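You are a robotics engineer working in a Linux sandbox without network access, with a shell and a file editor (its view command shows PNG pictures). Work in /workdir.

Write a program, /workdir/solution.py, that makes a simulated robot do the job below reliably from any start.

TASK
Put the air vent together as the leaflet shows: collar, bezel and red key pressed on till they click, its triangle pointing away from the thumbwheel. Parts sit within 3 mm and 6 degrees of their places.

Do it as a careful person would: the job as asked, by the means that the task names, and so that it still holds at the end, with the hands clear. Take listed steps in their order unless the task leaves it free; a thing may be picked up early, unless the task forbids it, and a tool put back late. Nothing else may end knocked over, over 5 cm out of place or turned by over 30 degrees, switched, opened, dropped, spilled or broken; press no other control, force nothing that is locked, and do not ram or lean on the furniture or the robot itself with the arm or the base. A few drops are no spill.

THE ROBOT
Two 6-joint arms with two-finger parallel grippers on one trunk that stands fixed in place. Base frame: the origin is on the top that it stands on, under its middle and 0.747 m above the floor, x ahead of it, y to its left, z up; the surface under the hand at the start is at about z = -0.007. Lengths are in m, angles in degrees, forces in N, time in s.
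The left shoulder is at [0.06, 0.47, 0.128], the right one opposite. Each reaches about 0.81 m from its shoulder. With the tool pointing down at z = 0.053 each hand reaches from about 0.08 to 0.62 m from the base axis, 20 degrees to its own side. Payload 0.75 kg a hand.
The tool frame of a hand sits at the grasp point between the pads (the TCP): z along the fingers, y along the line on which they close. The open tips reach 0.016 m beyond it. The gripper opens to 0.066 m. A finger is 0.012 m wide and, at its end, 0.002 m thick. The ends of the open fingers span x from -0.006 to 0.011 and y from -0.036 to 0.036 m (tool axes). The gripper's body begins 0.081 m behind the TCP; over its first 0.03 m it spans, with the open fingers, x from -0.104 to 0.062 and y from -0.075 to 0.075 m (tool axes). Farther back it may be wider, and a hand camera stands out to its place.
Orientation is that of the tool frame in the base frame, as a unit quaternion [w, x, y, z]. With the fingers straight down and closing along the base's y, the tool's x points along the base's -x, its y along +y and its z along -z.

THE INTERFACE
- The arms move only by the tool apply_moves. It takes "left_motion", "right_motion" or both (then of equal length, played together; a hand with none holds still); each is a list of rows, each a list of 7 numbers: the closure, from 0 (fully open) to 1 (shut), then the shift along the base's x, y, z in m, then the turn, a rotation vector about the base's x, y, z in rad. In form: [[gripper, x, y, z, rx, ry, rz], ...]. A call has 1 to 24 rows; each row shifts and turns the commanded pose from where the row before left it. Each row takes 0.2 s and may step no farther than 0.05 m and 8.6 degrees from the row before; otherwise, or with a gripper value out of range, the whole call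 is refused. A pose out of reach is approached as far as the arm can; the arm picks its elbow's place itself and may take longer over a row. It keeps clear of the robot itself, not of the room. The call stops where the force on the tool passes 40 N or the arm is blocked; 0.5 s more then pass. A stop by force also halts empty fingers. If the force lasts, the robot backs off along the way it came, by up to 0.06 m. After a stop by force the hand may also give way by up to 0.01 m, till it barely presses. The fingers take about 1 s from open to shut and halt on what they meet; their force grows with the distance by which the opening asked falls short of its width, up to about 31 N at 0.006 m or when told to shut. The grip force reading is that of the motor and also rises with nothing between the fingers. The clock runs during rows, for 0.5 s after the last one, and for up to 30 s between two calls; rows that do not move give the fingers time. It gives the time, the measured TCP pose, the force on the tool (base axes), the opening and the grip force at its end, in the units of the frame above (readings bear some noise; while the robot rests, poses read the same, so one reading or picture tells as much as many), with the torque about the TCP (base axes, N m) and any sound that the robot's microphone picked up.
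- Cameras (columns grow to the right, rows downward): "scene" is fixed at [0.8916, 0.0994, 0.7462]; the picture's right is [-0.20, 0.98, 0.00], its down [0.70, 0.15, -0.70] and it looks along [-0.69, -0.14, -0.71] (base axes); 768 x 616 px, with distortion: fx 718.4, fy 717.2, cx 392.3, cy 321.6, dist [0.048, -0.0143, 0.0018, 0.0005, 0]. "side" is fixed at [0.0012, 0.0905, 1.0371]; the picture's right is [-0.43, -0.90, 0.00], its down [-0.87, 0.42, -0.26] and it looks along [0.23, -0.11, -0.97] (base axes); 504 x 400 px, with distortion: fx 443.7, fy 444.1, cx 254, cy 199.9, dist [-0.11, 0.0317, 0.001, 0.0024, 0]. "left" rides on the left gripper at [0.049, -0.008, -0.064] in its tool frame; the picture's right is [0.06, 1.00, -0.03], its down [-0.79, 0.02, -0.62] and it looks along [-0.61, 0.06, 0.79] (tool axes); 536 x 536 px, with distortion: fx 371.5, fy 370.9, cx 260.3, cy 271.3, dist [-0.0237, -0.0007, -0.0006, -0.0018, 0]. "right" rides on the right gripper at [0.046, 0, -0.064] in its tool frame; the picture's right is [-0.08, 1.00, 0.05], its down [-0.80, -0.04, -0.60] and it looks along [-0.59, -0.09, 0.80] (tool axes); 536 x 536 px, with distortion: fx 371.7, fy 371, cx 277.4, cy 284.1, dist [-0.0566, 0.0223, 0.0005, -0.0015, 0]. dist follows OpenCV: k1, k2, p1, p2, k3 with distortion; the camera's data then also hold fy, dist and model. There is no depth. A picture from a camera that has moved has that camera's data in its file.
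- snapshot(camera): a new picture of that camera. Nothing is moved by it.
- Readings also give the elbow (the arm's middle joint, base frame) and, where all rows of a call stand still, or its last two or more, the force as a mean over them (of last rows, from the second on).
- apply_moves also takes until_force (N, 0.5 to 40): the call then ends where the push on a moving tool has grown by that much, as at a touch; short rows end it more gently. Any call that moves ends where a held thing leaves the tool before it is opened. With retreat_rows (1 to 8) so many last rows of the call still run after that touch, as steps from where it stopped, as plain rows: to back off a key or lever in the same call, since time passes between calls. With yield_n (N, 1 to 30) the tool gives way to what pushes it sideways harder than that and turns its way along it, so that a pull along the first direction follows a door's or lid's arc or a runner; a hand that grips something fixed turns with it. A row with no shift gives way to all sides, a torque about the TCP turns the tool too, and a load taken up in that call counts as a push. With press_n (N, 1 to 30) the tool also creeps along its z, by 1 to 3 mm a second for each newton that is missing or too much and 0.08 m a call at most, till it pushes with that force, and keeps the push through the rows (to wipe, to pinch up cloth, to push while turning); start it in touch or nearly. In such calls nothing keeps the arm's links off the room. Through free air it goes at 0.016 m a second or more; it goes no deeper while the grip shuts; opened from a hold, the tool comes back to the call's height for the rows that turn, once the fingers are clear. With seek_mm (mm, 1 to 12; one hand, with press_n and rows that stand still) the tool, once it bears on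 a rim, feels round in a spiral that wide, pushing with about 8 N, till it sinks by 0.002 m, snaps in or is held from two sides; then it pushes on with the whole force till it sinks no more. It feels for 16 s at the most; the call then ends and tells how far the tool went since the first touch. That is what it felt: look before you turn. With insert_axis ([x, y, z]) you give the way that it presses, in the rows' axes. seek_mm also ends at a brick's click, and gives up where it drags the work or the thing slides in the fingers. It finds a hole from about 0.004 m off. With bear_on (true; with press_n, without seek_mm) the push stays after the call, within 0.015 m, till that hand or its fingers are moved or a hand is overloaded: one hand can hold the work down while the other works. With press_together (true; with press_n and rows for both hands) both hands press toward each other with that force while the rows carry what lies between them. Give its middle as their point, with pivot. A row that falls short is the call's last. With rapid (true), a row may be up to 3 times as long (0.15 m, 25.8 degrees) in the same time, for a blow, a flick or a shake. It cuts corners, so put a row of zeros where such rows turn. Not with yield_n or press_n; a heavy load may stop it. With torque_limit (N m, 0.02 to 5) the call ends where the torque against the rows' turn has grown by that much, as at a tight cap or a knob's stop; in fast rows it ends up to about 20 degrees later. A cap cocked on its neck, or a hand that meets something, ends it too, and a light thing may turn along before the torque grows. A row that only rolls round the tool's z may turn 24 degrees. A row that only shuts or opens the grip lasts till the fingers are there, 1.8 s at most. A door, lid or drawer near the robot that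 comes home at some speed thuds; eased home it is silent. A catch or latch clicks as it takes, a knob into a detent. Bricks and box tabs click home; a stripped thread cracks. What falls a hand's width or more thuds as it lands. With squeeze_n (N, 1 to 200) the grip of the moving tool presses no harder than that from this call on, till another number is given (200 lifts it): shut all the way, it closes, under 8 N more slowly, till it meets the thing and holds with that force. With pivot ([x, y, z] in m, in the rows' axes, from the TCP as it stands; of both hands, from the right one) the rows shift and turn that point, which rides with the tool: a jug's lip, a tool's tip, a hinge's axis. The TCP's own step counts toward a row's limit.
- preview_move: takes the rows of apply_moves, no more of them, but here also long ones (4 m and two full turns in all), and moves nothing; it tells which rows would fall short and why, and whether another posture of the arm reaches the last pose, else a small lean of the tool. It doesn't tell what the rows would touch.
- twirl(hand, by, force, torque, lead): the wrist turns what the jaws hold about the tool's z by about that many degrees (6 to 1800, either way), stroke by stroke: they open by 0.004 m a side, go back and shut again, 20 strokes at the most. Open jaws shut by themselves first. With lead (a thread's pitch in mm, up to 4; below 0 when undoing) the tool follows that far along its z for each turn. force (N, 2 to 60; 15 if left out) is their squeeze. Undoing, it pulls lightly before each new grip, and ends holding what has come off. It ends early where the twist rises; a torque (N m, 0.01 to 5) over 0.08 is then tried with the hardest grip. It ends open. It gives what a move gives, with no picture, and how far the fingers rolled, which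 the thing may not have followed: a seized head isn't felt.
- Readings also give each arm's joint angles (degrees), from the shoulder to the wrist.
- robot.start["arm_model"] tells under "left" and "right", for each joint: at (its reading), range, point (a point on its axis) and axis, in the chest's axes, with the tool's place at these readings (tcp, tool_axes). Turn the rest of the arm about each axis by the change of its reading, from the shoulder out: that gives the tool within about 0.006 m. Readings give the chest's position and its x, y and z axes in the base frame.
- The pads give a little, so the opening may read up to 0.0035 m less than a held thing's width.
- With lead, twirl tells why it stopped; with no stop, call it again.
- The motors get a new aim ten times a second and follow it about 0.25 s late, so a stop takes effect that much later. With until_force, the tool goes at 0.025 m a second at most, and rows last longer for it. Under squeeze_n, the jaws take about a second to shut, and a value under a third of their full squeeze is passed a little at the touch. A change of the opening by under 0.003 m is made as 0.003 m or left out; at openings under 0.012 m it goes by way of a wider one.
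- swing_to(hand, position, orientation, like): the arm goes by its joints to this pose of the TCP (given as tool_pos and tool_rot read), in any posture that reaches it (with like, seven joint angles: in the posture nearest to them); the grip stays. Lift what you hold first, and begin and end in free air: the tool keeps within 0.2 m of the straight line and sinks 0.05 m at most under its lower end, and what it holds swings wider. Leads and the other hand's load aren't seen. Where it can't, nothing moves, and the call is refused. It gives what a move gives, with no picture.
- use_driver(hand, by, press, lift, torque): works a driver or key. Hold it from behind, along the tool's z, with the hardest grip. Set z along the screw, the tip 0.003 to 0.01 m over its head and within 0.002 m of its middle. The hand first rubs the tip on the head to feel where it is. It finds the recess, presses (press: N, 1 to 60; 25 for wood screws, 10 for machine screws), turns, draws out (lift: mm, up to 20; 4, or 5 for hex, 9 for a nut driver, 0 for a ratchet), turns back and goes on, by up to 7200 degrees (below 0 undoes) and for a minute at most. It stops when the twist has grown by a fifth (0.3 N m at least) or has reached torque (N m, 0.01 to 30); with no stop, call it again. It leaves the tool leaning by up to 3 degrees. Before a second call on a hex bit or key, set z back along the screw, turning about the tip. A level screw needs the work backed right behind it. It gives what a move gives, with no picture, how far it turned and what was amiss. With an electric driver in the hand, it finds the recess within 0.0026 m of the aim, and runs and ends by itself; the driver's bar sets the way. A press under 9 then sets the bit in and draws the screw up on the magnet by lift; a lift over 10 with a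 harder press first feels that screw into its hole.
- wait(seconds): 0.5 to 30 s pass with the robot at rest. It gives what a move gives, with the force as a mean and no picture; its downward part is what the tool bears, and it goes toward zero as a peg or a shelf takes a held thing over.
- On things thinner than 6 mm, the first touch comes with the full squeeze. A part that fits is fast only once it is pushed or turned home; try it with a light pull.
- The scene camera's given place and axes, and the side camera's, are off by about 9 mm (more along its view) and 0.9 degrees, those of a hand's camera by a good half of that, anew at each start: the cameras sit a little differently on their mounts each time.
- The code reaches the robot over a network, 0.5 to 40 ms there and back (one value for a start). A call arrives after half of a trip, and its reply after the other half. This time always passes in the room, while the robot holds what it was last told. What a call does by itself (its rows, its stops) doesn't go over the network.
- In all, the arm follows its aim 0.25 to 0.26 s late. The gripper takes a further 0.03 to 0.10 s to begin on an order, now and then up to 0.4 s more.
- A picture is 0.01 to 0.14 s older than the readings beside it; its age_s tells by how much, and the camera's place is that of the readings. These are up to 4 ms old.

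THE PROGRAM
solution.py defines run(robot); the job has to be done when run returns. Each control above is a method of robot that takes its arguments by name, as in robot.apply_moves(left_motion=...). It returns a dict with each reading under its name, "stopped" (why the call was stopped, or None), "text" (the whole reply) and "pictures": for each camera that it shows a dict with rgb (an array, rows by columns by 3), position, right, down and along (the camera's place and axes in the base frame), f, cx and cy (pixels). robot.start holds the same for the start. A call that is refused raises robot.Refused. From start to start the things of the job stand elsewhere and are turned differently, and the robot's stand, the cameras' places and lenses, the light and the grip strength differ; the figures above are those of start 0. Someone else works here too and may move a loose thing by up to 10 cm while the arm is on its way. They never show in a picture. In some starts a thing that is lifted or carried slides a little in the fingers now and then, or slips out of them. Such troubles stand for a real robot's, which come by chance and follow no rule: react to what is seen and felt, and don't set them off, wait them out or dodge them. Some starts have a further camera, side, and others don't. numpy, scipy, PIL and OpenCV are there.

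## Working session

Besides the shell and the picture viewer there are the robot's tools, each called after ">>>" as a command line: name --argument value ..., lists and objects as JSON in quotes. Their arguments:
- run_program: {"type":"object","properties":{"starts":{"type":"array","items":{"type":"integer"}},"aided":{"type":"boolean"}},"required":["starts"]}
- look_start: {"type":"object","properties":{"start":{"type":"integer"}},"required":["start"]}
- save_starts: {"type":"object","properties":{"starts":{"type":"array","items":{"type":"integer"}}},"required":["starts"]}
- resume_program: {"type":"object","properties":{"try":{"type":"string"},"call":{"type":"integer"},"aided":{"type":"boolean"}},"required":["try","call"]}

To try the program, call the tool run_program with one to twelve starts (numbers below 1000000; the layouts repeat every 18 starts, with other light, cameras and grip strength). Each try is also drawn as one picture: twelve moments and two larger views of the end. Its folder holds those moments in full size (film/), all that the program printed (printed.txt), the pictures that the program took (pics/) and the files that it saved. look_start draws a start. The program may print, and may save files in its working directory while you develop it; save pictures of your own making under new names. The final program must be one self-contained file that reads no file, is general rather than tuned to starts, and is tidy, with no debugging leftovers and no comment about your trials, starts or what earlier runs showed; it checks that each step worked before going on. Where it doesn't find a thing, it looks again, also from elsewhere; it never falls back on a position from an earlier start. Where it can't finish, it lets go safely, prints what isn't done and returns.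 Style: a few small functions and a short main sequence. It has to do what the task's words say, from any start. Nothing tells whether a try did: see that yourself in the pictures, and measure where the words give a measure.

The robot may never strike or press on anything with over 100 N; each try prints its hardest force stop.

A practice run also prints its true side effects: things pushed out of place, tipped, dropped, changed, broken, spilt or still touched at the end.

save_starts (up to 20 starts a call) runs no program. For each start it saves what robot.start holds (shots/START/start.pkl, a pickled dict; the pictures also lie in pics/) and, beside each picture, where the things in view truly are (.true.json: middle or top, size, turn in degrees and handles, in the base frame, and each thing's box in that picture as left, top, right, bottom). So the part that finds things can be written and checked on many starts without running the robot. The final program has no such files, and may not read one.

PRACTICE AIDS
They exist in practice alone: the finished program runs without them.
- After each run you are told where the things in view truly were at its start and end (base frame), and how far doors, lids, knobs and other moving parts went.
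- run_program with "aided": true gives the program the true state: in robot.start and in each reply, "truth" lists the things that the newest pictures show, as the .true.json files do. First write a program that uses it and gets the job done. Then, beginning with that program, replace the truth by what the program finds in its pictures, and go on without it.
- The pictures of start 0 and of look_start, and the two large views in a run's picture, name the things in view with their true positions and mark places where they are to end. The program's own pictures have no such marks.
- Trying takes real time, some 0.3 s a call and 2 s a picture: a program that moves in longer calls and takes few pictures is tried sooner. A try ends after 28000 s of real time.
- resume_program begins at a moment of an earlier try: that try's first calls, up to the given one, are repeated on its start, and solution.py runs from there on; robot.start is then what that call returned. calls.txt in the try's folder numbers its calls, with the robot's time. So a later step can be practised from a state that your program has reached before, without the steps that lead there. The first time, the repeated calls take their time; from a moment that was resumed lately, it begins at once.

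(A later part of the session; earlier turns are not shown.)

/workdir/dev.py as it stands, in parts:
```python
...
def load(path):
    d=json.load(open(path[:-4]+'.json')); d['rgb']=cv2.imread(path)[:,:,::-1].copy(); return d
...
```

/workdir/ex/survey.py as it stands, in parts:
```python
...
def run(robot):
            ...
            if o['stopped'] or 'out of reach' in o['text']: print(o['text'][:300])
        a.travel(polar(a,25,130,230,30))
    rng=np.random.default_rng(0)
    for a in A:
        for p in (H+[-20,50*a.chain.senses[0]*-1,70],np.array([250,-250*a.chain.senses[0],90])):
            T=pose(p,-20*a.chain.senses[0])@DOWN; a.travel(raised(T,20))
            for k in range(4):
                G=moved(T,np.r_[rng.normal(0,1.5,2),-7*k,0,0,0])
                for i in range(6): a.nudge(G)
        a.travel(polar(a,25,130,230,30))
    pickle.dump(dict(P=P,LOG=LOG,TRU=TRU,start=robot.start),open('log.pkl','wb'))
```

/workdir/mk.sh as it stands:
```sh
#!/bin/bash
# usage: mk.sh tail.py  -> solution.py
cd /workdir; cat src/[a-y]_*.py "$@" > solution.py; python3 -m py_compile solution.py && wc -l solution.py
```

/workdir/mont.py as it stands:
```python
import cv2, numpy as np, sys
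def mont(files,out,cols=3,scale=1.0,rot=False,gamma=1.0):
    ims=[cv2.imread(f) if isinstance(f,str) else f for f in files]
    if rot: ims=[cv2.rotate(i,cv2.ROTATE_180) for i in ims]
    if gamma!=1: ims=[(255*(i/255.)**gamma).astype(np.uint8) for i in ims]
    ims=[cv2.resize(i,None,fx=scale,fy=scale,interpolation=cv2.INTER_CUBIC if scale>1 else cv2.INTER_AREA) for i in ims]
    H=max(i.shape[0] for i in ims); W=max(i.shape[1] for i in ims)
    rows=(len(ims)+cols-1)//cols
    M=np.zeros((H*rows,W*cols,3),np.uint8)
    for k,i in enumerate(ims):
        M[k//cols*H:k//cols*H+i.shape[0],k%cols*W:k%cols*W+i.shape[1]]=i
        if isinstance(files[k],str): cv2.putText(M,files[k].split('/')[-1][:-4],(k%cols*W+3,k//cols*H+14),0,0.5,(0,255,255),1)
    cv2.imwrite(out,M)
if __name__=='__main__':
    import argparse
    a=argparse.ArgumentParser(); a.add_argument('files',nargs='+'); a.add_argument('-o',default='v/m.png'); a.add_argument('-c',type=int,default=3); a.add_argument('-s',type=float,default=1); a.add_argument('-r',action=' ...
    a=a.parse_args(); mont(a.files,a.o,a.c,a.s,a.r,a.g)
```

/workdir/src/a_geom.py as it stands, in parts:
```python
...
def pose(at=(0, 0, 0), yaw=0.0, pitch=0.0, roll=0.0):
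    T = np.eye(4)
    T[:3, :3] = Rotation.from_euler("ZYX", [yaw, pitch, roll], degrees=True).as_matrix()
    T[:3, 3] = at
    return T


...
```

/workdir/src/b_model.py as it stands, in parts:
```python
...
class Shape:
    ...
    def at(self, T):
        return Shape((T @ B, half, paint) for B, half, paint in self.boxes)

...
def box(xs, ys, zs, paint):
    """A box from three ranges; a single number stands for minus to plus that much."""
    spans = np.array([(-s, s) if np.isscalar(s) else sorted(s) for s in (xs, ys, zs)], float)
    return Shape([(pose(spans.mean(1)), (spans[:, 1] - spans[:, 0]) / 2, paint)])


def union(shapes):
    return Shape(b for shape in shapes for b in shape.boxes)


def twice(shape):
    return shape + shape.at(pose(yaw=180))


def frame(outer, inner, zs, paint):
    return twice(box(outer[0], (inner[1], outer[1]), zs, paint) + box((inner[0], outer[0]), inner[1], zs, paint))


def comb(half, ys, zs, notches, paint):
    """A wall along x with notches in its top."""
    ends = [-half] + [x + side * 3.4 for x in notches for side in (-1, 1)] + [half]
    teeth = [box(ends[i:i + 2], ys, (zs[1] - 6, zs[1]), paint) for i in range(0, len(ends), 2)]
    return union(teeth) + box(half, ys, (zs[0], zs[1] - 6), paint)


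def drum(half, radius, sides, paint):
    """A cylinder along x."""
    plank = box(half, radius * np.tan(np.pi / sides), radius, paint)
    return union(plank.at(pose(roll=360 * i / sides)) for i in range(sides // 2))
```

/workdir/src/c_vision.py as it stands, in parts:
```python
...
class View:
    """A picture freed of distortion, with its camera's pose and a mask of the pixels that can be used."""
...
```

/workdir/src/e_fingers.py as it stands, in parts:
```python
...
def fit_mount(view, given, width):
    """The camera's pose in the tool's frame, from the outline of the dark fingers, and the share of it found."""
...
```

```bash
cd /workdir; mkdir -p data/sv; for s in 2 7; do cp runs/008_start$s/log.pkl data/sv/$s.pkl; cat runs/008_start$s/printed.txt; done; python3 - <<'EOF'
from dev import *
d=pickle.load(open('data/sv/7.pkl','rb'))
mont([p['pic']['rgb'][:536,:536,::-1].copy() for p in d['P']],'v/m.png',7,0.5,True,0.8)
for s in (2,7):
  L=pickle.load(open(f'data/sv/{s}.pkl','rb'))['LOG']
  M=np.array([l['miss']*[1,1,1,57,57,57] for l in L]).reshape(4,4,6,6)
  print(np.sqrt((M[:,1:]**2).mean((0,1))))
for l in L[:24]: print(np.degrees(l['step']),np.degrees(l['after']-l['before']),np.degrees(l['aim']-l['after']),l['miss']*[1,1,1,57,57,57])
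print(np.degrees(L[-1]['play']))
EOF
```

```text
[[0.81 0.98 0.8  0.2  0.19 0.2 ]
 [0.87 0.61 0.73 0.22 0.22 0.4 ]
 [0.91 0.49 0.85 0.18 0.27 0.23]
 [0.47 0.71 0.61 0.2  0.25 0.14]
 [0.55 0.77 0.67 0.25 0.19 0.19]
 [0.82 0.8  0.62 0.23 0.17 0.2 ]]
[[0.9  0.62 0.79 0.2  0.2  0.17]
 [0.6  0.46 0.62 0.2  0.16 0.14]
 [0.68 0.74 0.87 0.23 0.21 0.21]
 [0.36 0.56 0.81 0.18 0.21 0.21]
 [0.51 0.55 0.84 0.19 0.21 0.2 ]
 [0.7  0.53 0.45 0.18 0.18 0.13]]
[-0.15  1.91  1.12  0.52 -3.51 -0.48] [-0.03  1.57  1.81 -0.05 -3.74 -0.09] [-0.32  0.94 -0.34  0.83 -0.07 -0.64] [ 0.27 -3.35  0.88 -0.32  0.46 -0.08]
[-0.12  0.42 -0.81  0.59  0.27 -0.43] [0.01 0.32 0.14 0.01 0.01 0.12] [-0.4   0.88 -1.47  1.14  0.61 -1.01] [ 0.77 -4.25  3.88 -0.75  0.27 -0.19]
[-0.13  0.   -0.81  0.57  0.07 -0.54] [-0.03  0.06 -0.61  0.41  0.4  -0.19] [-0.44  0.11 -1.24  1.04  0.17 -1.12] [ 1.07 -2.05  1.38 -0.47 -0.03 -0.19]
[ 0.    0.   -0.29 -0.05 -0.21 -0.17] [-0.01 -0.07 -0.23 -0.26 -0.22 -0.14] [-0.13  0.24 -1.21  0.73 -0.18 -1.  ] [-0.53 -0.45 -0.22 -0.08  0.38  0.03]
[ 0.    0.    0.    0.21 -0.05 -0.05] [-0.    0.05 -0.01  0.2  -0.35 -0.08] [-0.14  0.12 -0.74  0.98  0.36 -0.5 ] [-0.43  0.95  0.08  0.28  0.33  0.03]
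[0.   0.   0.   0.02 0.3  0.  ] [ 0.03 -0.04  0.03 -0.29  0.18  0.25] [-0.17  0.21 -0.79  0.84  0.45 -0.78] [-0.83 -0.05 -0.02  0.02  0.52 -0.08]
[-0.23  0.56  0.59  0.51 -0.95 -0.5 ] [-0.08  0.49  0.77  0.33 -1.07 -0.31] [-0.55  0.92 -0.51  1.15 -0.03 -1.16] [ 0.74 -0.29  0.28 -0.04  0.16  0.03]
[-0.11  0.   -0.06  0.07 -0.06  0.  ] [-0.12 -0.01  0.09  0.27 -0.15 -0.11] [-0.47  0.21 -0.98  0.88  0.26 -0.49] [ 0.74 -0.29  0.68  0.12 -0.05 -0.08]
[ 0.    0.   -0.14 -0.17  0.07  0.  ] [ 0.04  0.01 -0.04 -0.69  0.24  0.09] [-0.24  0.19 -1.33  0.59  0.26 -0.69] [-0.76 -1.59  0.58 -0.32  0.46  0.14]
[ 0.    0.   -0.12  0.42 -0.13  0.  ] [-0.01 -0.02 -0.05  0.41 -0.55  0.19] [-0.19  0.23 -1.36  1.11  0.29 -0.8 ] [-0.46  0.91  0.18  0.39  0.35 -0.21]
[ 0.    0.   -0.04  0.03  0.36 -0.23] [ 0.01 -0.01  0.    0.    0.01 -0.23] [-0.21  0.22 -0.94  0.76  0.79 -1.07] [-0.36  0.91  0.08  0.39  0.35  0.03]
[ 0.    0.   -0.02  0.    0.32  0.  ] [-0.02 -0.    0.02 -0.04  0.67 -0.  ] [-0.18  0.21 -0.95  0.78  0.28 -0.6 ] [ 0.34 -1.49  0.18 -0.26  0.12  0.03]
[ 0.12  0.46  0.71  0.27 -1.37  0.  ] [ 0.51  0.31  0.79  0.18 -1.31  0.33] [-0.31  1.03 -0.56  1.2   0.04 -0.93] [ 2.57  0.39 -0.72 -0.02  0.05  0.14]
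[-0.37  0.1   0.    0.06 -0.2  -0.25] [-0.31  0.06  0.05 -0.1  -0.25 -0.39] [-0.63  1.   -0.99  0.92  0.12 -0.94] [-0.03 -0.11 -0.02  0.08  0.18  0.26]
[ 0.    0.    0.    0.03 -0.02  0.  ] [ 0.01  0.04 -0.03 -0.03  0.09  0.03] [-0.39  0.24 -0.91  0.83  0.15 -0.57] [ 0.07 -0.31  0.18 -0.04  0.16  0.26]
[ 0.    0.    0.    0.03 -0.08  0.  ] [ 0.02 -0.02  0.03 -0.12 -0.03  0.07] [-0.4   0.3  -0.96  0.92  0.05 -0.62] [-0.13 -0.41  0.18 -0.06  0.27  0.26]
[ 0.    0.   -0.04  0.1  -0.03  0.  ] [ 0.02  0.06 -0.07  0.18 -0.19  0.18] [-0.4   0.22 -0.9   1.08  0.41 -0.72] [0.17 0.79 0.28 0.19 0.2  0.03]
[-0.08  0.    0.    0.05  0.19  0.  ] [-0.23 -0.06  0.11  0.03 -0.16 -0.02] [-0.45  0.34 -1.04  0.76  0.78 -0.53] [-1.33  0.19  0.38  0.3   0.22 -0.19]
[-0.28  0.65  0.39  0.1  -0.68 -0.51] [-0.41  0.35  0.57  0.44 -0.6  -0.46] [-0.39  1.28 -0.7   0.77  0.08 -1.05] [ 0.53 -0.93 -1.32  0.15 -0.27 -0.32]
[ 0.14  0.31 -0.2  -0.37 -0.07  0.  ] [-0.03  0.45 -0.13 -0.43 -0.18 -0.09] [ 0.09  1.   -1.46  0.34  0.22 -0.47] [-1.27 -0.73  1.38 -0.13  0.03 -0.08]
[ 0.15  0.    0.    0.11 -0.05  0.  ] [ 0.48 -0.03  0.02 -0.12 -0.02  0.42] [-0.32  0.37 -1.05  1.17  0.37 -0.99] [ 1.63  0.47  1.28 -0.15  0.14  0.03]
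[-0.31  0.    0.    0.18 -0.06 -0.35] [-0.45 -0.01 -0.01  0.52  0.01 -0.78] [-0.35  0.35 -1.03  0.72  0.33 -0.6 ] [ 0.13 -0.13  1.18  0.04 -0.29  0.14]
[ 0.1   0.    0.   -0.26 -0.05  0.36] [ 0.06 -0.02  0.05 -0.65 -0.05  0.93] [-0.1   0.36 -1.08  0.67  0.4  -0.56] [-1.27 -0.83  1.28 -0.17  0.25 -0.44]
[ 0.    0.    0.    0.47 -0.08 -0.64] [ 0.03  0.08 -0.15  0.37  0.14 -0.37] [-0.29  0.26 -0.89  1.06 -0.04 -1.2 ] [-0.07 -0.03  1.18 -0.11 -0.08 -0.19]
[0.2  0.67 0.48 0.15 0.34 0.24]
```

View /workdir/v/m.png

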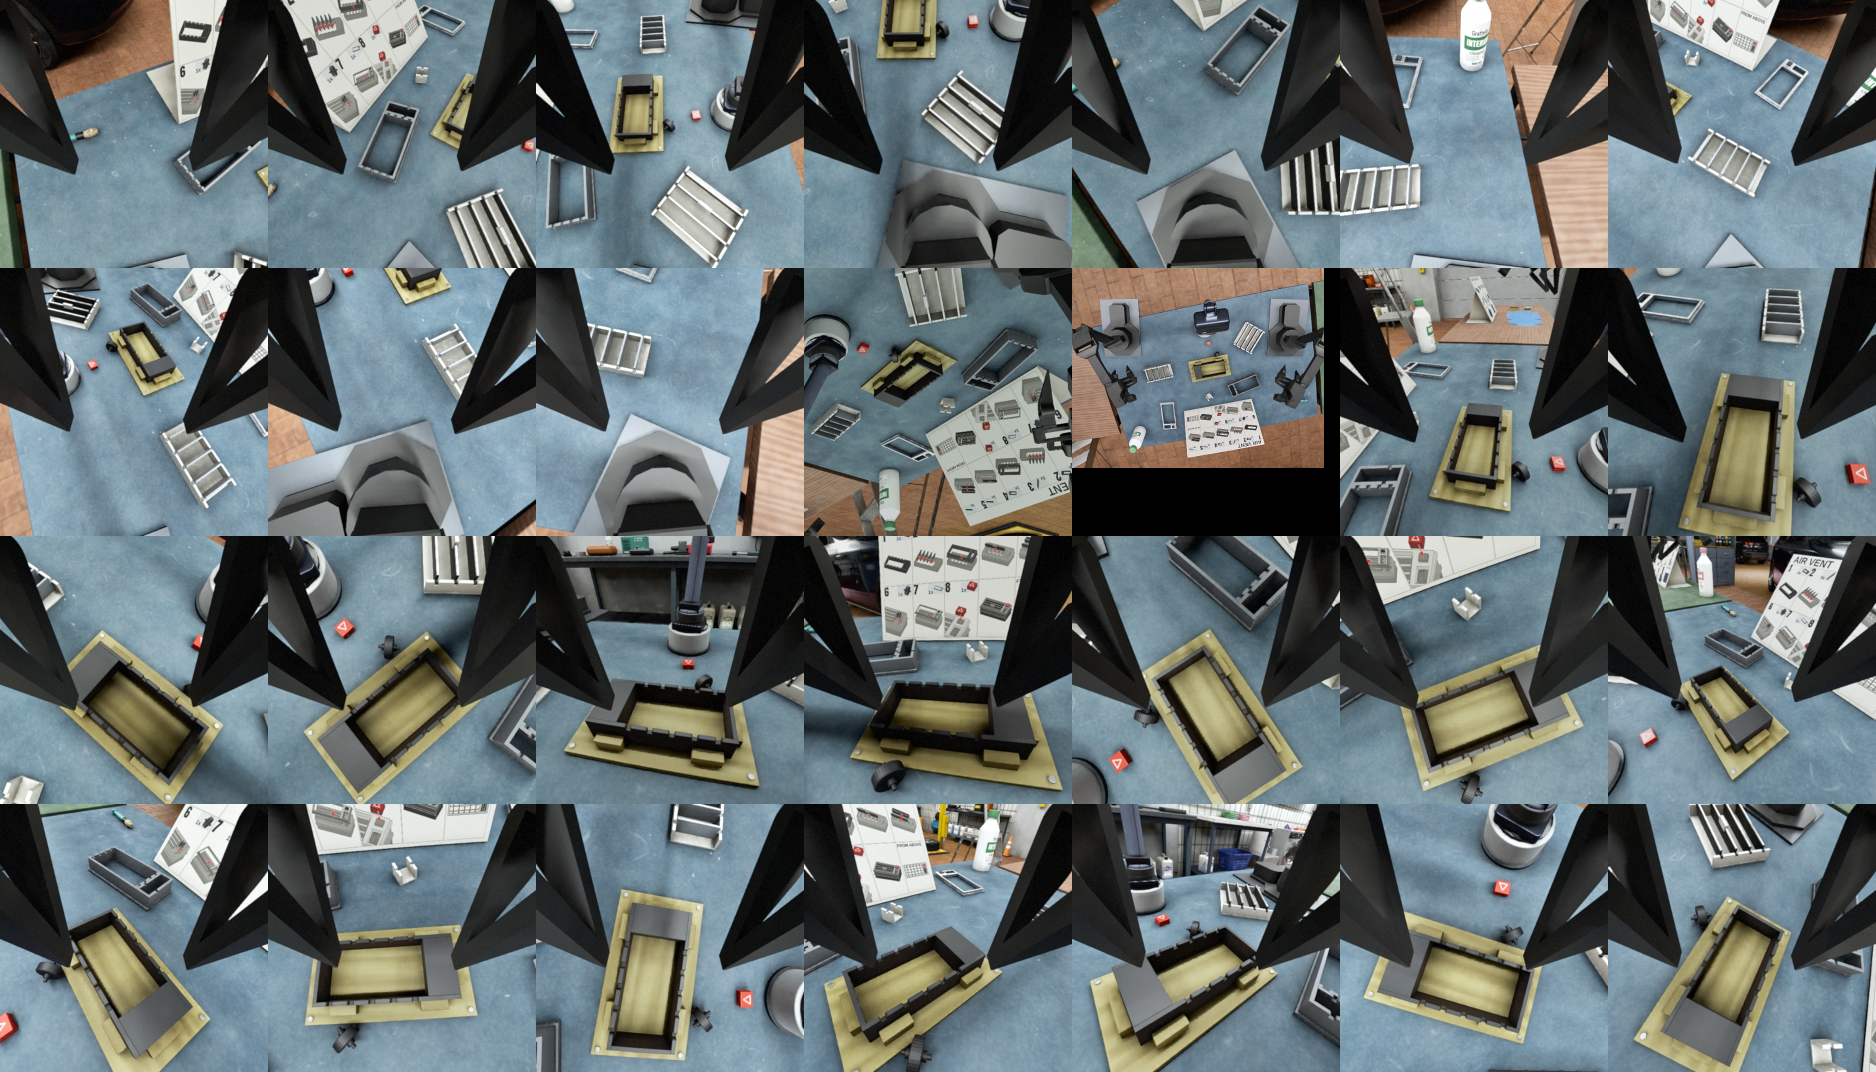

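```bash
cd /workdir && sed -i 's/for w,r,z,p in((10,240,280,15).*/for w,r,z,p in((92,250,280,15),(70,260,280,15),(48,250,280,15),(26,220,280,15)):/' ex/survey.py && sed -i 's/for i in range(6): a.nudge/for i in range(3): a.nudge/' ex/survey.py && ./mk.sh ex/survey.py
```

```text
505 solution.py
```

>>> run_program --starts '[0,1,4,9,11,12,13,15,16,17]' --aided true

```text
start 0: the program ran to its end; ended at 136 s after 110 calls; force stops 0; side effects: none; picture: runs/009_start0/film.png
truly, at the start (base frame, m): short vane middle [0.292, 0.276, 0.014], turned 177.0 degrees; short vane middle [0.29, 0.244, 0.014], turned 177.0 degrees; short vane middle [0.288, 0.212, 0.014], turned 177.0 degrees; short vane middle [0.286, 0.18, 0.014], turned 177.0 degrees; short vane middle [0.284, 0.147, 0.014], turned 177.0 degrees; long slat middle [0.204, -0.237, 0.014], turned 77.0 degrees; tabbed slat middle [0.234, -0.244, 0.017], turned -103.0 degrees; long slat middle [0.175, -0.23, 0.014], turned 77.0 degrees; long slat middle [0.263, -0.251, 0.014], turned -103.0 degrees; thumbwheel middle [0.161, -0.095, 0.01], turned -39.0 degrees; vent collar middle [0.435, 0.183, 0.011], turned -102.0 degrees; vent bezel middle [0.432, -0.256, 0.002], turned -95.0 degrees; hazard key middle [0.49, -0.087, -0.001], turned 54.0 degrees; vane stand middle [0.288, 0.212, 0.007], turned -3.0 degrees; vent housing middle [0.297, -0.002, 0.019], turned -90.0 degrees; wheel stand middle [0.437, -0.008, 0.009], turned -134.0 degrees
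truly, at the end (base frame, m): short vane middle [0.292, 0.276, 0.014], turned 177.0 degrees; short vane middle [0.29, 0.244, 0.014], turned 177.0 degrees; short vane middle [0.288, 0.212, 0.014], turned 177.0 degrees; short vane middle [0.286, 0.18, 0.014], turned 177.0 degrees; short vane middle [0.284, 0.147, 0.014], turned 177.0 degrees; long slat middle [0.204, -0.237, 0.014], turned 77.0 degrees; tabbed slat middle [0.234, -0.244, 0.017], turned -103.0 degrees; long slat middle [0.175, -0.23, 0.014], turned 77.0 degrees; long slat middle [0.263, -0.251, 0.014], turned -103.0 degrees; thumbwheel middle [0.161, -0.095, 0.01], turned -39.0 degrees; vent collar middle [0.435, 0.183, 0.011], turned -102.0 degrees; vent bezel middle [0.432, -0.256, 0.002], turned -95.0 degrees; hazard key middle [0.49, -0.087, -0.001], turned 54.0 degrees; slat stand middle [0.219, -0.24, 0.007], turned -103.0 degrees; vane stand middle [0.288, 0.212, 0.007], turned -3.0 degrees; vent housing middle [0.297, -0.002, 0.019], turned -90.0 degrees

start 1: the program ran to its end; ended at 115 s after 90 calls; force stops 0; side effects: none; picture: runs/009_start1/film.png
truly, at the start (base frame, m): short vane middle [0.035, 0.251, 0.013], turned 170.0 degrees; short vane middle [0.029, 0.219, 0.013], turned 170.0 degrees; short vane middle [0.024, 0.187, 0.013], turned 170.0 degrees; short vane middle [0.018, 0.155, 0.013], turned 170.0 degrees; short vane middle [0.013, 0.123, 0.013], turned 170.0 degrees; long slat middle [0.27, -0.266, 0.013], turned 129.0 degrees; tabbed slat middle [0.222, -0.304, 0.016], turned 129.0 degrees; long slat middle [0.198, -0.323, 0.013], turned 129.0 degrees; long slat middle [0.246, -0.285, 0.013], turned 129.0 degrees; thumbwheel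 middle [0.06, -0.072, 0.008], turned -3.0 degrees; vent collar middle [0.194, 0.245, 0.009], turned -73.0 degrees; vent bezel middle [0.449, -0.265, 0.0], turned -178.0 degrees; hazard key middle [0.275, 0.025, -0.003], turned -82.0 degrees; wheel stand middle [0.313, -0.073, 0.005], turned -96.0 degrees; leaflet middle [0.478, 0.089, 0.123], turned -76.0 degrees; vent housing middle [0.156, -0.005, 0.017], turned -76.0 degrees
truly, at the end (base frame, m): short vane middle [0.035, 0.251, 0.013], turned 170.0 degrees; short vane middle [0.029, 0.219, 0.013], turned 170.0 degrees; short vane middle [0.024, 0.187, 0.013], turned 170.0 degrees; short vane middle [0.018, 0.155, 0.013], turned 170.0 degrees; short vane middle [0.013, 0.123, 0.013], turned 170.0 degrees; long slat middle [0.27, -0.266, 0.013], turned 129.0 degrees; tabbed slat middle [0.222, -0.304, 0.016], turned 129.0 degrees; long slat middle [0.198, -0.323, 0.013], turned 129.0 degrees; long slat middle [0.246, -0.285, 0.013], turned 129.0 degrees; thumbwheel middle [0.06, -0.072, 0.008], turned -3.0 degrees; vent collar middle [0.194, 0.245, 0.009], turned -73.0 degrees; vent bezel middle [0.449, -0.265, 0.0], turned -178.0 degrees; hazard key middle [0.275, 0.025, -0.003], turned -82.0 degrees; slat stand middle [0.234, -0.294, 0.005], turned -51.0 degrees; detailing brush middle [0.425, 0.447, 0.001], turned -81.0 degrees; vane stand middle [0.024, 0.187, 0.005], turned -10.0 degrees
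skip 0 [155.59888965  21.23649735 149.84976152]
skip -60 [152.08122258 -14.86725372 151.99946039]
skip -140 [126.27755326  12.55687282 158.17609733]
skip 90 [ 80.89329401 -15.28011652 140.99862903]
skip 60 [166.5046811   -3.46013394 151.99946039]
skip 0 [151.15882222 -26.92147477 153.09652884]
skip -60 [168.75656555  -0.44542736 154.26900278]
skip -90 [ 83.96382696  10.18521354 145.19476543]
skip 140 [125.92247547 -29.18088108 159.7036311 ]
skip 60 [145.67734162   3.77022351 154.26900278]

start 4: the program ran to its end; ended at 132 s after 106 calls; force stops 0; side effects: none; picture: runs/009_start4/film.png
truly, at the start (base frame, m): short vane middle [0.184, -0.369, 0.01], turned 21.0 degrees; short vane middle [0.174, -0.341, 0.01], turned 21.0 degrees; short vane middle [0.163, -0.313, 0.01], turned -159.0 degrees; short vane middle [0.152, -0.285, 0.01], turned 21.0 degrees; short vane middle [0.142, -0.257, 0.01], turned -160.0 degrees; long slat middle [0.132, 0.228, 0.01], turned -87.0 degrees; tabbed slat middle [0.104, 0.227, 0.013], turned 93.0 degrees; long slat middle [0.16, 0.23, 0.01], turned -87.0 degrees; long slat middle [0.076, 0.225, 0.01], turned 93.0 degrees; thumbwheel middle [0.298, -0.016, 0.006], turned -46.0 degrees; vent collar middle [0.334, 0.241, 0.007], turned -102.0 degrees; vent bezel middle [0.372, -0.292, -0.001], turned 0.0 degrees; hazard key middle [0.06, -0.148, -0.004], turned 133.0 degrees; detailing brush middle [0.532, 0.398, 0.0], turned -94.0 degrees; vane stand middle [0.163, -0.313, 0.003], turned -159.0 degrees; cleaner bottle middle [0.507, -0.52, 0.083], turned -64.0 degrees
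truly, at the end (base frame, m): short vane middle [0.184, -0.369, 0.01], turned 21.0 degrees; short vane middle [0.174, -0.341, 0.01], turned 21.0 degrees; short vane middle [0.163, -0.313, 0.01], turned -159.0 degrees; short vane middle [0.152, -0.285, 0.01], turned 21.0 degrees; short vane middle [0.142, -0.257, 0.01], turned -160.0 degrees; long slat middle [0.132, 0.228, 0.01], turned -87.0 degrees; tabbed slat middle [0.104, 0.227, 0.013], turned 93.0 degrees; long slat middle [0.16, 0.23, 0.01], turned -87.0 degrees; long slat middle [0.076, 0.225, 0.01], turned 93.0 degrees; thumbwheel middle [0.298, -0.016, 0.006], turned -46.0 degrees; vent collar middle [0.334, 0.241, 0.007], turned -102.0 degrees; vent bezel middle [0.372, -0.292, -0.001], turned 0.0 degrees; hazard key middle [0.06, -0.148, -0.004], turned 133.0 degrees; vane stand middle [0.163, -0.313, 0.003], turned -159.0 degrees; slat stand middle [0.118, 0.228, 0.003], turned 93.0 degrees; cleaner bottle middle [0.507, -0.52, 0.083], turned -64.0 degrees
skip 90 [139.40100524 -65.40641461 139.59790507]
skip -90 [132.3610632  -21.13748359 140.8816122 ]

start 9: the program ran to its end; ended at 129 s after 104 calls; force stops 0; side effects: none; picture: runs/009_start9/film.png
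truly, at the start (base frame, m): short vane middle [0.076, 0.285, 0.017], turned -171.0 degrees; short vane middle [0.081, 0.253, 0.017], turned -171.0 degrees; short vane middle [0.085, 0.222, 0.017], turned -171.0 degrees; short vane middle [0.09, 0.19, 0.017], turned -171.0 degrees; short vane middle [0.095, 0.158, 0.017], turned -171.0 degrees; long slat middle [0.078, -0.262, 0.017], turned 100.0 degrees; tabbed slat middle [0.107, -0.257, 0.02], turned 100.0 degrees; long slat middle [0.167, -0.246, 0.017], turned 100.0 degrees; long slat middle [0.137, -0.251, 0.017], turned 100.0 degrees; thumbwheel middle [0.324, 0.013, 0.012], turned 154.0 degrees; vent collar middle [0.232, 0.225, 0.013], turned -78.0 degrees; vent bezel middle [0.346, -0.27, 0.005], turned -97.0 degrees; hazard key middle [0.318, 0.129, 0.002], turned 151.0 degrees; wheel stand middle [0.391, -0.09, 0.011], turned -113.0 degrees; leaflet middle [0.521, 0.025, 0.128], turned -82.0 degrees; vent housing middle [0.195, -0.024, 0.022], turned -82.0 degrees
truly, at the end (base frame, m): short vane middle [0.076, 0.285, 0.017], turned -171.0 degrees; short vane middle [0.081, 0.253, 0.017], turned -171.0 degrees; short vane middle [0.085, 0.222, 0.017], turned -171.0 degrees; short vane middle [0.09, 0.19, 0.017], turned -171.0 degrees; short vane middle [0.095, 0.158, 0.017], turned -171.0 degrees; long slat middle [0.078, -0.262, 0.017], turned 100.0 degrees; tabbed slat middle [0.107, -0.257, 0.02], turned 100.0 degrees; long slat middle [0.167, -0.246, 0.017], turned 100.0 degrees; long slat middle [0.137, -0.251, 0.017], turned 100.0 degrees; thumbwheel middle [0.324, 0.013, 0.012], turned 154.0 degrees; vent collar middle [0.232, 0.225, 0.013], turned -78.0 degrees; vent bezel middle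 [0.346, -0.27, 0.005], turned -97.0 degrees; hazard key middle [0.318, 0.129, 0.002], turned 151.0 degrees; slat stand middle [0.122, -0.254, 0.009], turned -80.0 degrees; vane stand middle [0.085, 0.222, 0.009], turned 9.0 degrees; detailing brush middle [0.453, 0.428, 0.007], turned -58.0 degrees
skip -140 [163.77556395  -9.61751388 165.09747357]
skip 90 [118.92542899 -38.64842925 147.12710107]
skip -90 [118.45193917  -0.94018626 148.28508366]

start 11: the program ran to its end; ended at 137 s after 110 calls; force stops 0; side effects: none; picture: runs/009_start11/film.png
truly, at the start (base frame, m): short vane middle [0.097, 0.238, 0.017], turned 177.0 degrees; short vane middle [0.095, 0.203, 0.017], turned 177.0 degrees; short vane middle [0.093, 0.169, 0.017], turned 177.0 degrees; short vane middle [0.092, 0.135, 0.017], turned 177.0 degrees; short vane middle [0.09, 0.1, 0.017], turned 177.0 degrees; long slat middle [0.251, -0.233, 0.017], turned 84.0 degrees; tabbed slat middle [0.187, -0.226, 0.02], turned 84.0 degrees; long slat middle [0.155, -0.223, 0.017], turned 84.0 degrees; long slat middle [0.219, -0.23, 0.017], turned 84.0 degrees; thumbwheel middle [0.391, 0.019, 0.012], turned -15.0 degrees; vent collar middle [0.351, 0.382, 0.013], turned -150.0 degrees; vent bezel middle [0.427, -0.25, 0.004], turned -99.0 degrees; hazard key middle [0.386, 0.188, 0.0], turned -146.0 degrees; vent housing middle [0.265, -0.006, 0.021], turned -79.0 degrees; wheel stand middle [0.444, -0.043, 0.009], turned -49.0 degrees; leaflet middle [0.587, 0.055, 0.126], turned -79.0 degrees
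truly, at the end (base frame, m): short vane middle [0.097, 0.238, 0.017], turned 177.0 degrees; short vane middle [0.095, 0.203, 0.017], turned 177.0 degrees; short vane middle [0.093, 0.169, 0.017], turned 177.0 degrees; short vane middle [0.092, 0.135, 0.017], turned 177.0 degrees; short vane middle [0.09, 0.1, 0.017], turned 177.0 degrees; long slat middle [0.251, -0.233, 0.017], turned 84.0 degrees; tabbed slat middle [0.187, -0.226, 0.02], turned 84.0 degrees; long slat middle [0.155, -0.223, 0.017], turned 84.0 degrees; long slat middle [0.219, -0.23, 0.017], turned 84.0 degrees; thumbwheel middle [0.391, 0.019, 0.012], turned -15.0 degrees; vent collar middle [0.351, 0.382, 0.013], turned -150.0 degrees; vent bezel middle [0.427, -0.25, 0.004], turned -99.0 degrees; hazard key middle [0.386, 0.188, 0.0], turned -146.0 degrees; slat stand middle [0.203, -0.228, 0.009], turned -96.0 degrees; vane stand middle [0.093, 0.169, 0.009], turned -3.0 degrees; detailing brush middle [0.509, 0.513, 0.005], turned -27.0 degrees

start 12: the program ran to its end; ended at 135 s after 110 calls; force stops 0; side effects: none; picture: runs/009_start12/film.png
truly, at the start (base frame, m): short vane middle [0.224, 0.294, 0.011], turned -164.0 degrees; short vane middle [0.232, 0.265, 0.011], turned -164.0 degrees; short vane middle [0.24, 0.237, 0.011], turned -164.0 degrees; short vane middle [0.248, 0.208, 0.011], turned -164.0 degrees; short vane middle [0.256, 0.18, 0.011], turned -164.0 degrees; long slat middle [0.247, -0.247, 0.011], turned 123.0 degrees; tabbed slat middle [0.2, -0.277, 0.014], turned 123.0 degrees; long slat middle [0.177, -0.293, 0.011], turned 123.0 degrees; long slat middle [0.224, -0.262, 0.011], turned 123.0 degrees; thumbwheel middle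 [0.372, 0.082, 0.007], turned 132.0 degrees; vent collar middle [0.396, 0.252, 0.008], turned 113.0 degrees; vent bezel middle [0.415, -0.375, 0.0], turned 170.0 degrees; hazard key middle [0.119, 0.286, -0.003], turned -16.0 degrees; vent housing middle [0.275, -0.028, 0.015], turned -83.0 degrees; wheel stand middle [0.422, -0.12, 0.004], turned -31.0 degrees; leaflet middle [0.57, -0.058, 0.123], turned -76.0 degrees
truly, at the end (base frame, m): short vane middle [0.224, 0.294, 0.011], turned -164.0 degrees; short vane middle [0.232, 0.265, 0.011], turned -164.0 degrees; short vane middle [0.24, 0.237, 0.011], turned -164.0 degrees; short vane middle [0.248, 0.208, 0.011], turned -164.0 degrees; short vane middle [0.256, 0.18, 0.011], turned -164.0 degrees; long slat middle [0.247, -0.247, 0.011], turned 123.0 degrees; tabbed slat middle [0.2, -0.277, 0.014], turned 123.0 degrees; long slat middle [0.177, -0.293, 0.011], turned 123.0 degrees; long slat middle [0.224, -0.262, 0.011], turned 123.0 degrees; thumbwheel middle [0.372, 0.082, 0.007], turned 132.0 degrees; vent collar middle [0.396, 0.252, 0.008], turned 113.0 degrees; vent bezel middle [0.415, -0.375, 0.0], turned 170.0 degrees; hazard key middle [0.119, 0.286, -0.003], turned -16.0 degrees; slat stand middle [0.212, -0.27, 0.004], turned -57.0 degrees; vane stand middle [0.24, 0.237, 0.004], turned 16.0 degrees; vent housing middle [0.275, -0.028, 0.015], turned -83.0 degrees

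start 13: the program ran to its end; ended at 135 s after 106 calls; force stops 0; side effects: none; picture: runs/009_start13/film.png
truly, at the start (base frame, m): short vane middle [0.151, 0.236, 0.015], turned 127.0 degrees; short vane middle [0.124, 0.216, 0.015], turned 127.0 degrees; short vane middle [0.097, 0.195, 0.015], turned 127.0 degrees; short vane middle [0.07, 0.175, 0.015], turned 127.0 degrees; short vane middle [0.043, 0.154, 0.015], turned 127.0 degrees; long slat middle [0.187, -0.254, 0.015], turned 96.0 degrees; tabbed slat middle [0.25, -0.248, 0.018], turned 96.0 degrees; long slat middle [0.155, -0.257, 0.015], turned 96.0 degrees; long slat middle [0.218, -0.251, 0.015], turned 96.0 degrees; thumbwheel middle [0.384, 0.111, 0.01], turned 175.0 degrees; vent collar middle [0.386, 0.261, 0.011], turned -12.0 degrees; vent bezel middle [0.49, -0.348, 0.002], turned 158.0 degrees; hazard key middle [0.326, 0.033, -0.001], turned 179.0 degrees; wheel stand middle [0.368, -0.09, 0.01], turned 96.0 degrees; vent housing middle [0.228, -0.004, 0.019], turned -88.0 degrees; leaflet middle [0.554, -0.029, 0.124], turned -84.0 degrees
truly, at the end (base frame, m): short vane middle [0.151, 0.236, 0.015], turned 127.0 degrees; short vane middle [0.124, 0.216, 0.015], turned 127.0 degrees; short vane middle [0.097, 0.195, 0.015], turned 127.0 degrees; short vane middle [0.07, 0.175, 0.015], turned 127.0 degrees; short vane middle [0.043, 0.154, 0.015], turned 127.0 degrees; long slat middle [0.187, -0.254, 0.015], turned 96.0 degrees; tabbed slat middle [0.25, -0.248, 0.018], turned 96.0 degrees; long slat middle [0.155, -0.257, 0.015], turned 96.0 degrees; long slat middle [0.218, -0.251, 0.015], turned 96.0 degrees; thumbwheel middle [0.384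, 0.111, 0.01], turned 175.0 degrees; vent collar middle [0.386, 0.261, 0.011], turned -12.0 degrees; vent bezel middle [0.49, -0.348, 0.002], turned 158.0 degrees; hazard key middle [0.326, 0.033, -0.001], turned 179.0 degrees; slat stand middle [0.203, -0.252, 0.007], turned -84.0 degrees; vane stand middle [0.097, 0.195, 0.007], turned -53.0 degrees; detailing brush middle [0.515, 0.477, 0.001], turned -23.0 degrees
skip 90 [154.89855577 -27.73389077 145.65600056]
skip -90 [159.21732787  23.53695183 148.97652542]

start 15: the program ran to its end; ended at 134 s after 106 calls; force stops 0; side effects: none; picture: runs/009_start15/film.png
truly, at the start (base frame, m): short vane middle [0.047, 0.269, 0.017], turned -168.0 degrees; short vane middle [0.054, 0.237, 0.017], turned -168.0 degrees; short vane middle [0.061, 0.204, 0.017], turned -168.0 degrees; short vane middle [0.068, 0.172, 0.017], turned -168.0 degrees; short vane middle [0.075, 0.139, 0.017], turned -168.0 degrees; long slat middle [0.201, -0.32, 0.017], turned 102.0 degrees; tabbed slat middle [0.231, -0.314, 0.02], turned 102.0 degrees; long slat middle [0.17, -0.327, 0.017], turned 102.0 degrees; long slat middle [0.262, -0.307, 0.017], turned 102.0 degrees; thumbwheel middle [0.378, 0.022, 0.012], turned 114.0 degrees; vent collar middle [0.325, 0.272, 0.013], turned -19.0 degrees; vent bezel middle [0.41, -0.255, 0.004], turned -79.0 degrees; hazard key middle [0.142, -0.212, 0.001], turned -78.0 degrees; slat stand middle [0.216, -0.317, 0.009], turned -78.0 degrees; wheel stand middle [0.345, -0.056, 0.009], turned -75.0 degrees; leaflet middle [0.539, -0.022, 0.127], turned -79.0 degrees
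truly, at the end (base frame, m): short vane middle [0.047, 0.269, 0.017], turned -168.0 degrees; short vane middle [0.054, 0.237, 0.017], turned -168.0 degrees; short vane middle [0.061, 0.204, 0.017], turned -168.0 degrees; short vane middle [0.068, 0.172, 0.017], turned -168.0 degrees; short vane middle [0.075, 0.139, 0.017], turned -168.0 degrees; long slat middle [0.201, -0.32, 0.017], turned 102.0 degrees; tabbed slat middle [0.231, -0.314, 0.02], turned 102.0 degrees; long slat middle [0.17, -0.327, 0.017], turned 102.0 degrees; long slat middle [0.262, -0.307, 0.017], turned 102.0 degrees; thumbwheel middle [0.378, 0.022, 0.012], turned 114.0 degrees; vent collar middle [0.325, 0.272, 0.013], turned -19.0 degrees; vent bezel middle [0.41, -0.255, 0.004], turned -79.0 degrees; hazard key middle [0.142, -0.212, 0.001], turned -78.0 degrees; slat stand middle [0.216, -0.317, 0.009], turned -78.0 degrees; vane stand middle [0.061, 0.204, 0.009], turned 12.0 degrees; vent housing middle [0.211, -0.066, 0.021], turned -79.0 degrees
skip 90 [131.6080878  -71.37519213 146.26254954]
skip -90 [132.7301472  -37.13033025 149.39114223]

start 16: the program ran to its end; ended at 138 s after 110 calls; force stops 0; side effects: none; picture: runs/009_start16/film.png
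truly, at the start (base frame, m): short vane middle [0.212, 0.245, 0.012], turned 178.0 degrees; short vane middle [0.211, 0.213, 0.012], turned 178.0 degrees; short vane middle [0.21, 0.182, 0.012], turned 178.0 degrees; short vane middle [0.209, 0.15, 0.012], turned 178.0 degrees; short vane middle [0.208, 0.118, 0.012], turned 178.0 degrees; long slat middle [0.123, -0.234, 0.012], turned -72.0 degrees; tabbed slat middle [0.152, -0.224, 0.015], turned -72.0 degrees; long slat middle [0.18, -0.215, 0.012], turned -72.0 degrees; long slat middle [0.208, -0.206, 0.012], turned -72.0 degrees; thumbwheel middle [0.489, -0.01, 0.008], turned -25.0 degrees; vent collar middle [0.382, 0.165, 0.009], turned -38.0 degrees; vent bezel middle [0.431, -0.26, 0.0], turned 103.0 degrees; hazard key middle [0.297, -0.212, -0.003], turned -82.0 degrees; vane stand middle [0.21, 0.182, 0.005], turned -2.0 degrees; vent housing middle [0.311, -0.038, 0.017], turned -85.0 degrees; slat stand middle [0.166, -0.22, 0.005], turned -72.0 degrees
truly, at the end (base frame, m): short vane middle [0.212, 0.245, 0.012], turned 178.0 degrees; short vane middle [0.211, 0.213, 0.012], turned 178.0 degrees; short vane middle [0.21, 0.182, 0.012], turned 178.0 degrees; short vane middle [0.209, 0.15, 0.012], turned 178.0 degrees; short vane middle [0.208, 0.118, 0.012], turned 178.0 degrees; long slat middle [0.123, -0.234, 0.012], turned -72.0 degrees; tabbed slat middle [0.152, -0.224, 0.015], turned -72.0 degrees; long slat middle [0.18, -0.215, 0.012], turned -72.0 degrees; long slat middle [0.208, -0.206, 0.012], turned -72.0 degrees; thumbwheel middle [0.489, -0.01, 0.008], turned -25.0 degrees; vent collar middle [0.382, 0.165, 0.009], turned -38.0 degrees; vent bezel middle [0.431, -0.26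, 0.0], turned 103.0 degrees; hazard key middle [0.297, -0.212, -0.003], turned -82.0 degrees; slat stand middle [0.166, -0.22, 0.005], turned -72.0 degrees; vane stand middle [0.21, 0.182, 0.005], turned -2.0 degrees; vent housing middle [0.311, -0.038, 0.017], turned -85.0 degrees

start 17: the program ran to its end; ended at 135 s after 110 calls; force stops 0; side effects: none; picture: runs/009_start17/film.png
truly, at the start (base frame, m): short vane middle [0.248, 0.211, 0.015], turned 165.0 degrees; short vane middle [0.24, 0.181, 0.015], turned 165.0 degrees; short vane middle [0.233, 0.151, 0.015], turned 165.0 degrees; short vane middle [0.225, 0.12, 0.015], turned 165.0 degrees; short vane middle [0.217, 0.09, 0.015], turned 166.0 degrees; long slat middle [0.283, -0.354, 0.015], turned -100.0 degrees; tabbed slat middle [0.225, -0.344, 0.018], turned -100.0 degrees; long slat middle [0.196, -0.338, 0.015], turned 80.0 degrees; long slat middle [0.254, -0.349, 0.015], turned 80.0 degrees; thumbwheel middle [0.109, -0.342, 0.011], turned -151.0 degrees; vent collar middle [0.41, 0.241, 0.012], turned -49.0 degrees; vent bezel middle [0.379, -0.284, 0.003], turned -95.0 degrees; hazard key middle [0.118, -0.139, 0.0], turned -36.0 degrees; vent housing middle [0.276, -0.09, 0.019], turned -90.0 degrees; wheel stand middle [0.4, -0.113, 0.011], turned 84.0 degrees; vane stand middle [0.233, 0.151, 0.008], turned -15.0 degrees
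truly, at the end (base frame, m): short vane middle [0.248, 0.211, 0.015], turned 165.0 degrees; short vane middle [0.24, 0.181, 0.015], turned 165.0 degrees; short vane middle [0.233, 0.151, 0.015], turned 165.0 degrees; short vane middle [0.225, 0.12, 0.015], turned 165.0 degrees; short vane middle [0.217, 0.09, 0.015], turned 166.0 degrees; long slat middle [0.283, -0.354, 0.015], turned -100.0 degrees; tabbed slat middle [0.225, -0.344, 0.018], turned -100.0 degrees; long slat middle [0.196, -0.338, 0.015], turned 80.0 degrees; long slat middle [0.254, -0.349, 0.015], turned 80.0 degrees; thumbwheel middle [0.109, -0.342, 0.011], turned -151.0 degrees; vent collar middle [0.41, 0.241, 0.012], turned -49.0 degrees; vent bezel middle [0.379, -0.284, 0.003], turned -95.0 degrees; hazard key middle [0.118, -0.139, 0.0], turned -36.0 degrees; slat stand middle [0.24, -0.346, 0.008], turned -100.0 degrees; vane stand middle [0.233, 0.151, 0.008], turned -15.0 degrees; vent housing middle [0.276, -0.09, 0.019], turned -90.0 degrees
```

```bash
cd /workdir; for s in 0 1 4 9 11 12 13 15 16 17; do cp runs/009_start$s/log.pkl data/sv/$s.pkl; done; df -h . | tail -1
cat > src/bb_parts.py <<'EOF'
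EOF
rm src/bb_parts.py; cat > src/b_parts.py <<'EOF'

# ---------------------------------------------------------------- the things, at their nominal size

ACROSS = pose(yaw=90)
VANE_SLOTS, SLAT_SLOTS = (-69, -43, -17, 9, 35), (-27, -9, 9, 27)
VANE_RACK, SLAT_RACK = (-64, -32, 0, 32, 64), (-45, -15, 15, 45)
PIN_DEPTH = 3.2  # of a pin's axis under the top of the wall that bears it


def stand(half, length, notches):
    return (twice(comb(length, (half - 5, half), (0, 28), notches, "white"))
            + box(length, half - 5, (0, 3.3), "shaded")).at(ACROSS)


SKIRT = frame((92.8, 43.8), (90, 41), (0, 7.6), "grey")
SLAT = (box(66, 2, (8.7, 10.7), "chrome") + box(66, 1.5, (-17.3, 8.7), "black") + twice(box((66, 72), 2, 2, "black")))
SHAPES = {
    "housing": union(comb(90, (36 * s, 41 * s), (0, 36), VANE_SLOTS, "black") for s in (-1, 1))
    + box((-90, -85), 36, (0, 36), "black") + box((51, 90), 36, (0, 36), "black") + box(118, 66, (-8, 0), "wood")
    + twice(union(box(xs, ys, (0, 15), "wood")
                  for xs, ys in (((90, 102.6), 24.8), ((42, 78), (41, 53.6)), ((-42, -78), (41, 53.6))))),
    "vane stand": stand(41, 80, VANE_RACK),
    "slat stand": stand(73, 61, SLAT_RACK),
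    "wheel stand": stand(17, 16, (0,)),
    "vane": box(35, 1.6, (-17.3, 10.7), "grey") + twice(box((35, 40), 2, 2, "grey")),
    "slat": SLAT,
    "tabbed slat": box(14.4, 4, (5, 16.7), "chrome") + SLAT,
    "collar": twice(box(90, (36, 41), (6, 36), "grey")) + SKIRT
    + union(comb(36, (-x - 5, -x), (6, 36), notches, "grey").at(ACROSS)
            for x, notches in ((-90, SLAT_SLOTS), (51, SLAT_SLOTS), (56, (-14,)), (85, (-14,)))),
    "thumbwheel": drum(6, 17, 24, "black") + drum(11, 4.5, 8, "black") + box(16, 2, 2, "black"),
    "bezel": frame((90, 41), (85, 36), (6, 14), "chrome") + frame((92.8, 43.8), (90, 41), (0, 7.6), "chrome")
    + box((51, 61), 36, (6, 14), "chrome") + box((61, 85), (5.6, 36), (6, 14), "chrome")
    + box((64.2, 81.8), (14.7, 29.3), (14, 19), "black"),
    "key": union(box(6.5, (3, 4.6), (12.4, 13), "white").at(pose((0, -1.5, 0), yaw)) for yaw in (60, 180, 300))
    + box(12, 10.5, (0, 12.9), "red"),
    "leaflet": box(210, (0, 3), (0, 285), "white").at(pose(roll=-22)),
}
EOF
cat >> dev.py <<'EOF'
SV=[0,1,2,4,7,9,11,12,13,15,16,17]
NM={'vent housing':'housing','vent collar':'collar','vent bezel':'bezel','hazard key':'key'}
def truth(s,d=None):
    T={}
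    for k in (s%18,s%18+18):
        for f in glob.glob(f'/workdir/shots/{k}/pics/*.true.json'):
            for t in json.load(open(f))['things']: T[t['name']]=t
    if d: T.update(d['TRU'])
    sc=T['vent collar']['size'][0]*1000/185.6; tz=T['vent collar']['foot_top_z'][0]*1000
    out={NM.get(n,n):pose((t['centre'][0]*1000,t['centre'][1]*1000,tz+sc*{'vent housing':8,'thumbwheel':17,'tabbed slat':24.8}.get(n,0)),t['yaw']) for n,t in T.items()}
    return out,sc,tz
def sv(s): return pickle.load(open(f'/workdir/data/sv/{s}.pkl','rb'))
EOF
cat > t_mount.py <<'EOF'
from dev import *
for s in SV:
    d=sv(s)
    for h in('left','right'):
        R=[]
        for p in d['P']:
            if p['side']==h:
                v=View(p['pic']); m,sc=fit_mount(v,p['mount'],p['width']); R.append([*(m@inv(p['mount']))[:3,3],sc])
        R=np.array(R); g=R[:,3]>0.8
        print(s,h,R[:,3],R[g,:3].mean(0) if g.any() else None,R[g,:3].std(0) if g.any() else None)
EOF
python3 t_mount.py
```

```text
/dev/vda        252G  2.7G   79G   4% /
0 left [0.55 0.52 0.57 0.53 0.9  0.56 0.55 0.49 0.49 0.66 0.51 0.33] [-4.6  -0.9  -1.95] [0. 0. 0.]
0 right [0.65 0.87 0.87 0.89 0.88 0.89 0.73 0.89 0.52 0.61 0.89 0.83] [ 6.18 -1.07 -2.6 ] [0.01 0.02 0.04]
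1 left [0.35 0.51 0.35 0.49 0.51 0.52 0.5 ] None None
1 right [0.9  0.89 0.7  0.91 0.91 0.91 0.79] [ 4.42 -2.13 -7.42] [0.01 0.01 0.04]
2 left [0.54 0.62 0.52 0.71 0.5  0.76 0.76 0.72 0.57 0.83 0.91 0.5  0.57] [-3.75  4.56 -2.57] [0.   0.01 0.03]
2 right [0.85 0.81 0.85 0.81 0.85 0.85 0.85 0.72 0.7  0.73 0.71 0.84 0.79] [-3.47  0.84  2.06] [0.01 0.02 0.03]
4 left [1.   0.97 0.94 0.97 0.98 1.   0.97 0.88 0.93 0.96 0.91] [ 4.54  0.43 -5.34] [0.01 0.01 0.04]
4 right [0.35 0.6  0.34 0.49 0.55 0.56 0.45 0.51 0.33 0.49 0.32] None None
7 left [0.98 1.   1.   0.99 0.94 1.   1.   0.97 0.95 0.97 0.99 0.98 0.96] [-3.01 -2.29  1.94] [0.01 0.02 0.05]
7 right [0.95 0.74 0.75 0.74 0.74 0.58 0.74 0.94 0.67 0.91 0.73 0.75 0.75] [-5.17  3.72 -1.87] [0.01 0.01 0.03]
9 left [0.91 0.92 0.75 0.91 0.9  0.89 0.91 0.77 0.92 0.82] [-0.42  3.49  2.69] [0.01 0.01 0.04]
9 right [0.64 0.66 0.69 0.75 0.97 0.63 0.55 0.6  0.6  0.69 0.52] [  0.15   0.95 -13.23] [0. 0. 0.]
11 left [0.63 0.79 0.56 0.56 0.52 0.53 0.77 0.64 0.47 0.59 0.61 0.6 ] None None
11 right [0.78 0.97 0.97 0.94 0.94 0.86 0.91 0.97 0.88 0.9  0.91 0.97] [-1.62  4.21  3.24] [0.01 0.01 0.03]
12 left [0.35 0.15 0.11 0.26 0.17 0.3  0.27 0.23 0.33 0.29 0.22 0.25] None None
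12 right [1.   0.99 0.99 0.99 1.   1.   0.92 1.   1.   0.96 1.   0.96] [ 2.33 -0.12 -4.72] [0.01 0.01 0.04]
13 left [0.99 0.97 0.98 0.98 0.98 0.99 0.98 0.9  0.87 0.99 0.94] [-0.45  0.6  -0.46] [0.01 0.02 0.04]
13 right [1.   0.99 0.97 0.98 0.98 1.   0.87 1.   0.85 0.96 0.94] [ 5.71 -1.92 -9.49] [0.02 0.02 0.06]
15 left [0.53 0.57 0.56 0.56 0.74 0.56 0.67 0.5  0.49 0.5  0.53] None None
15 right [0.34 0.21 0.32 0.45 0.27 0.3  0.29 0.45 0.46 0.46 0.48] None None
16 left [0.3  0.26 0.3  0.29 0.37 0.33 0.24 0.3  0.3  0.44 0.26 0.26] None None
16 right [0.39 0.43 0.32 0.37 0.45 0.27 0.34 0.34 0.29 0.43 0.37 0.36] None None
17 left [0.59 0.5  0.53 0.47 0.63 0.41 0.69 0.73 0.45 0.58 0.49 0.47] None None
17 right [0.46 0.42 0.67 0.66 0.93 0.69 0.41 0.46 0.69 0.46 0.46 0.45] [-3.53  0.71 -4.22] [0. 0. 0.]
```

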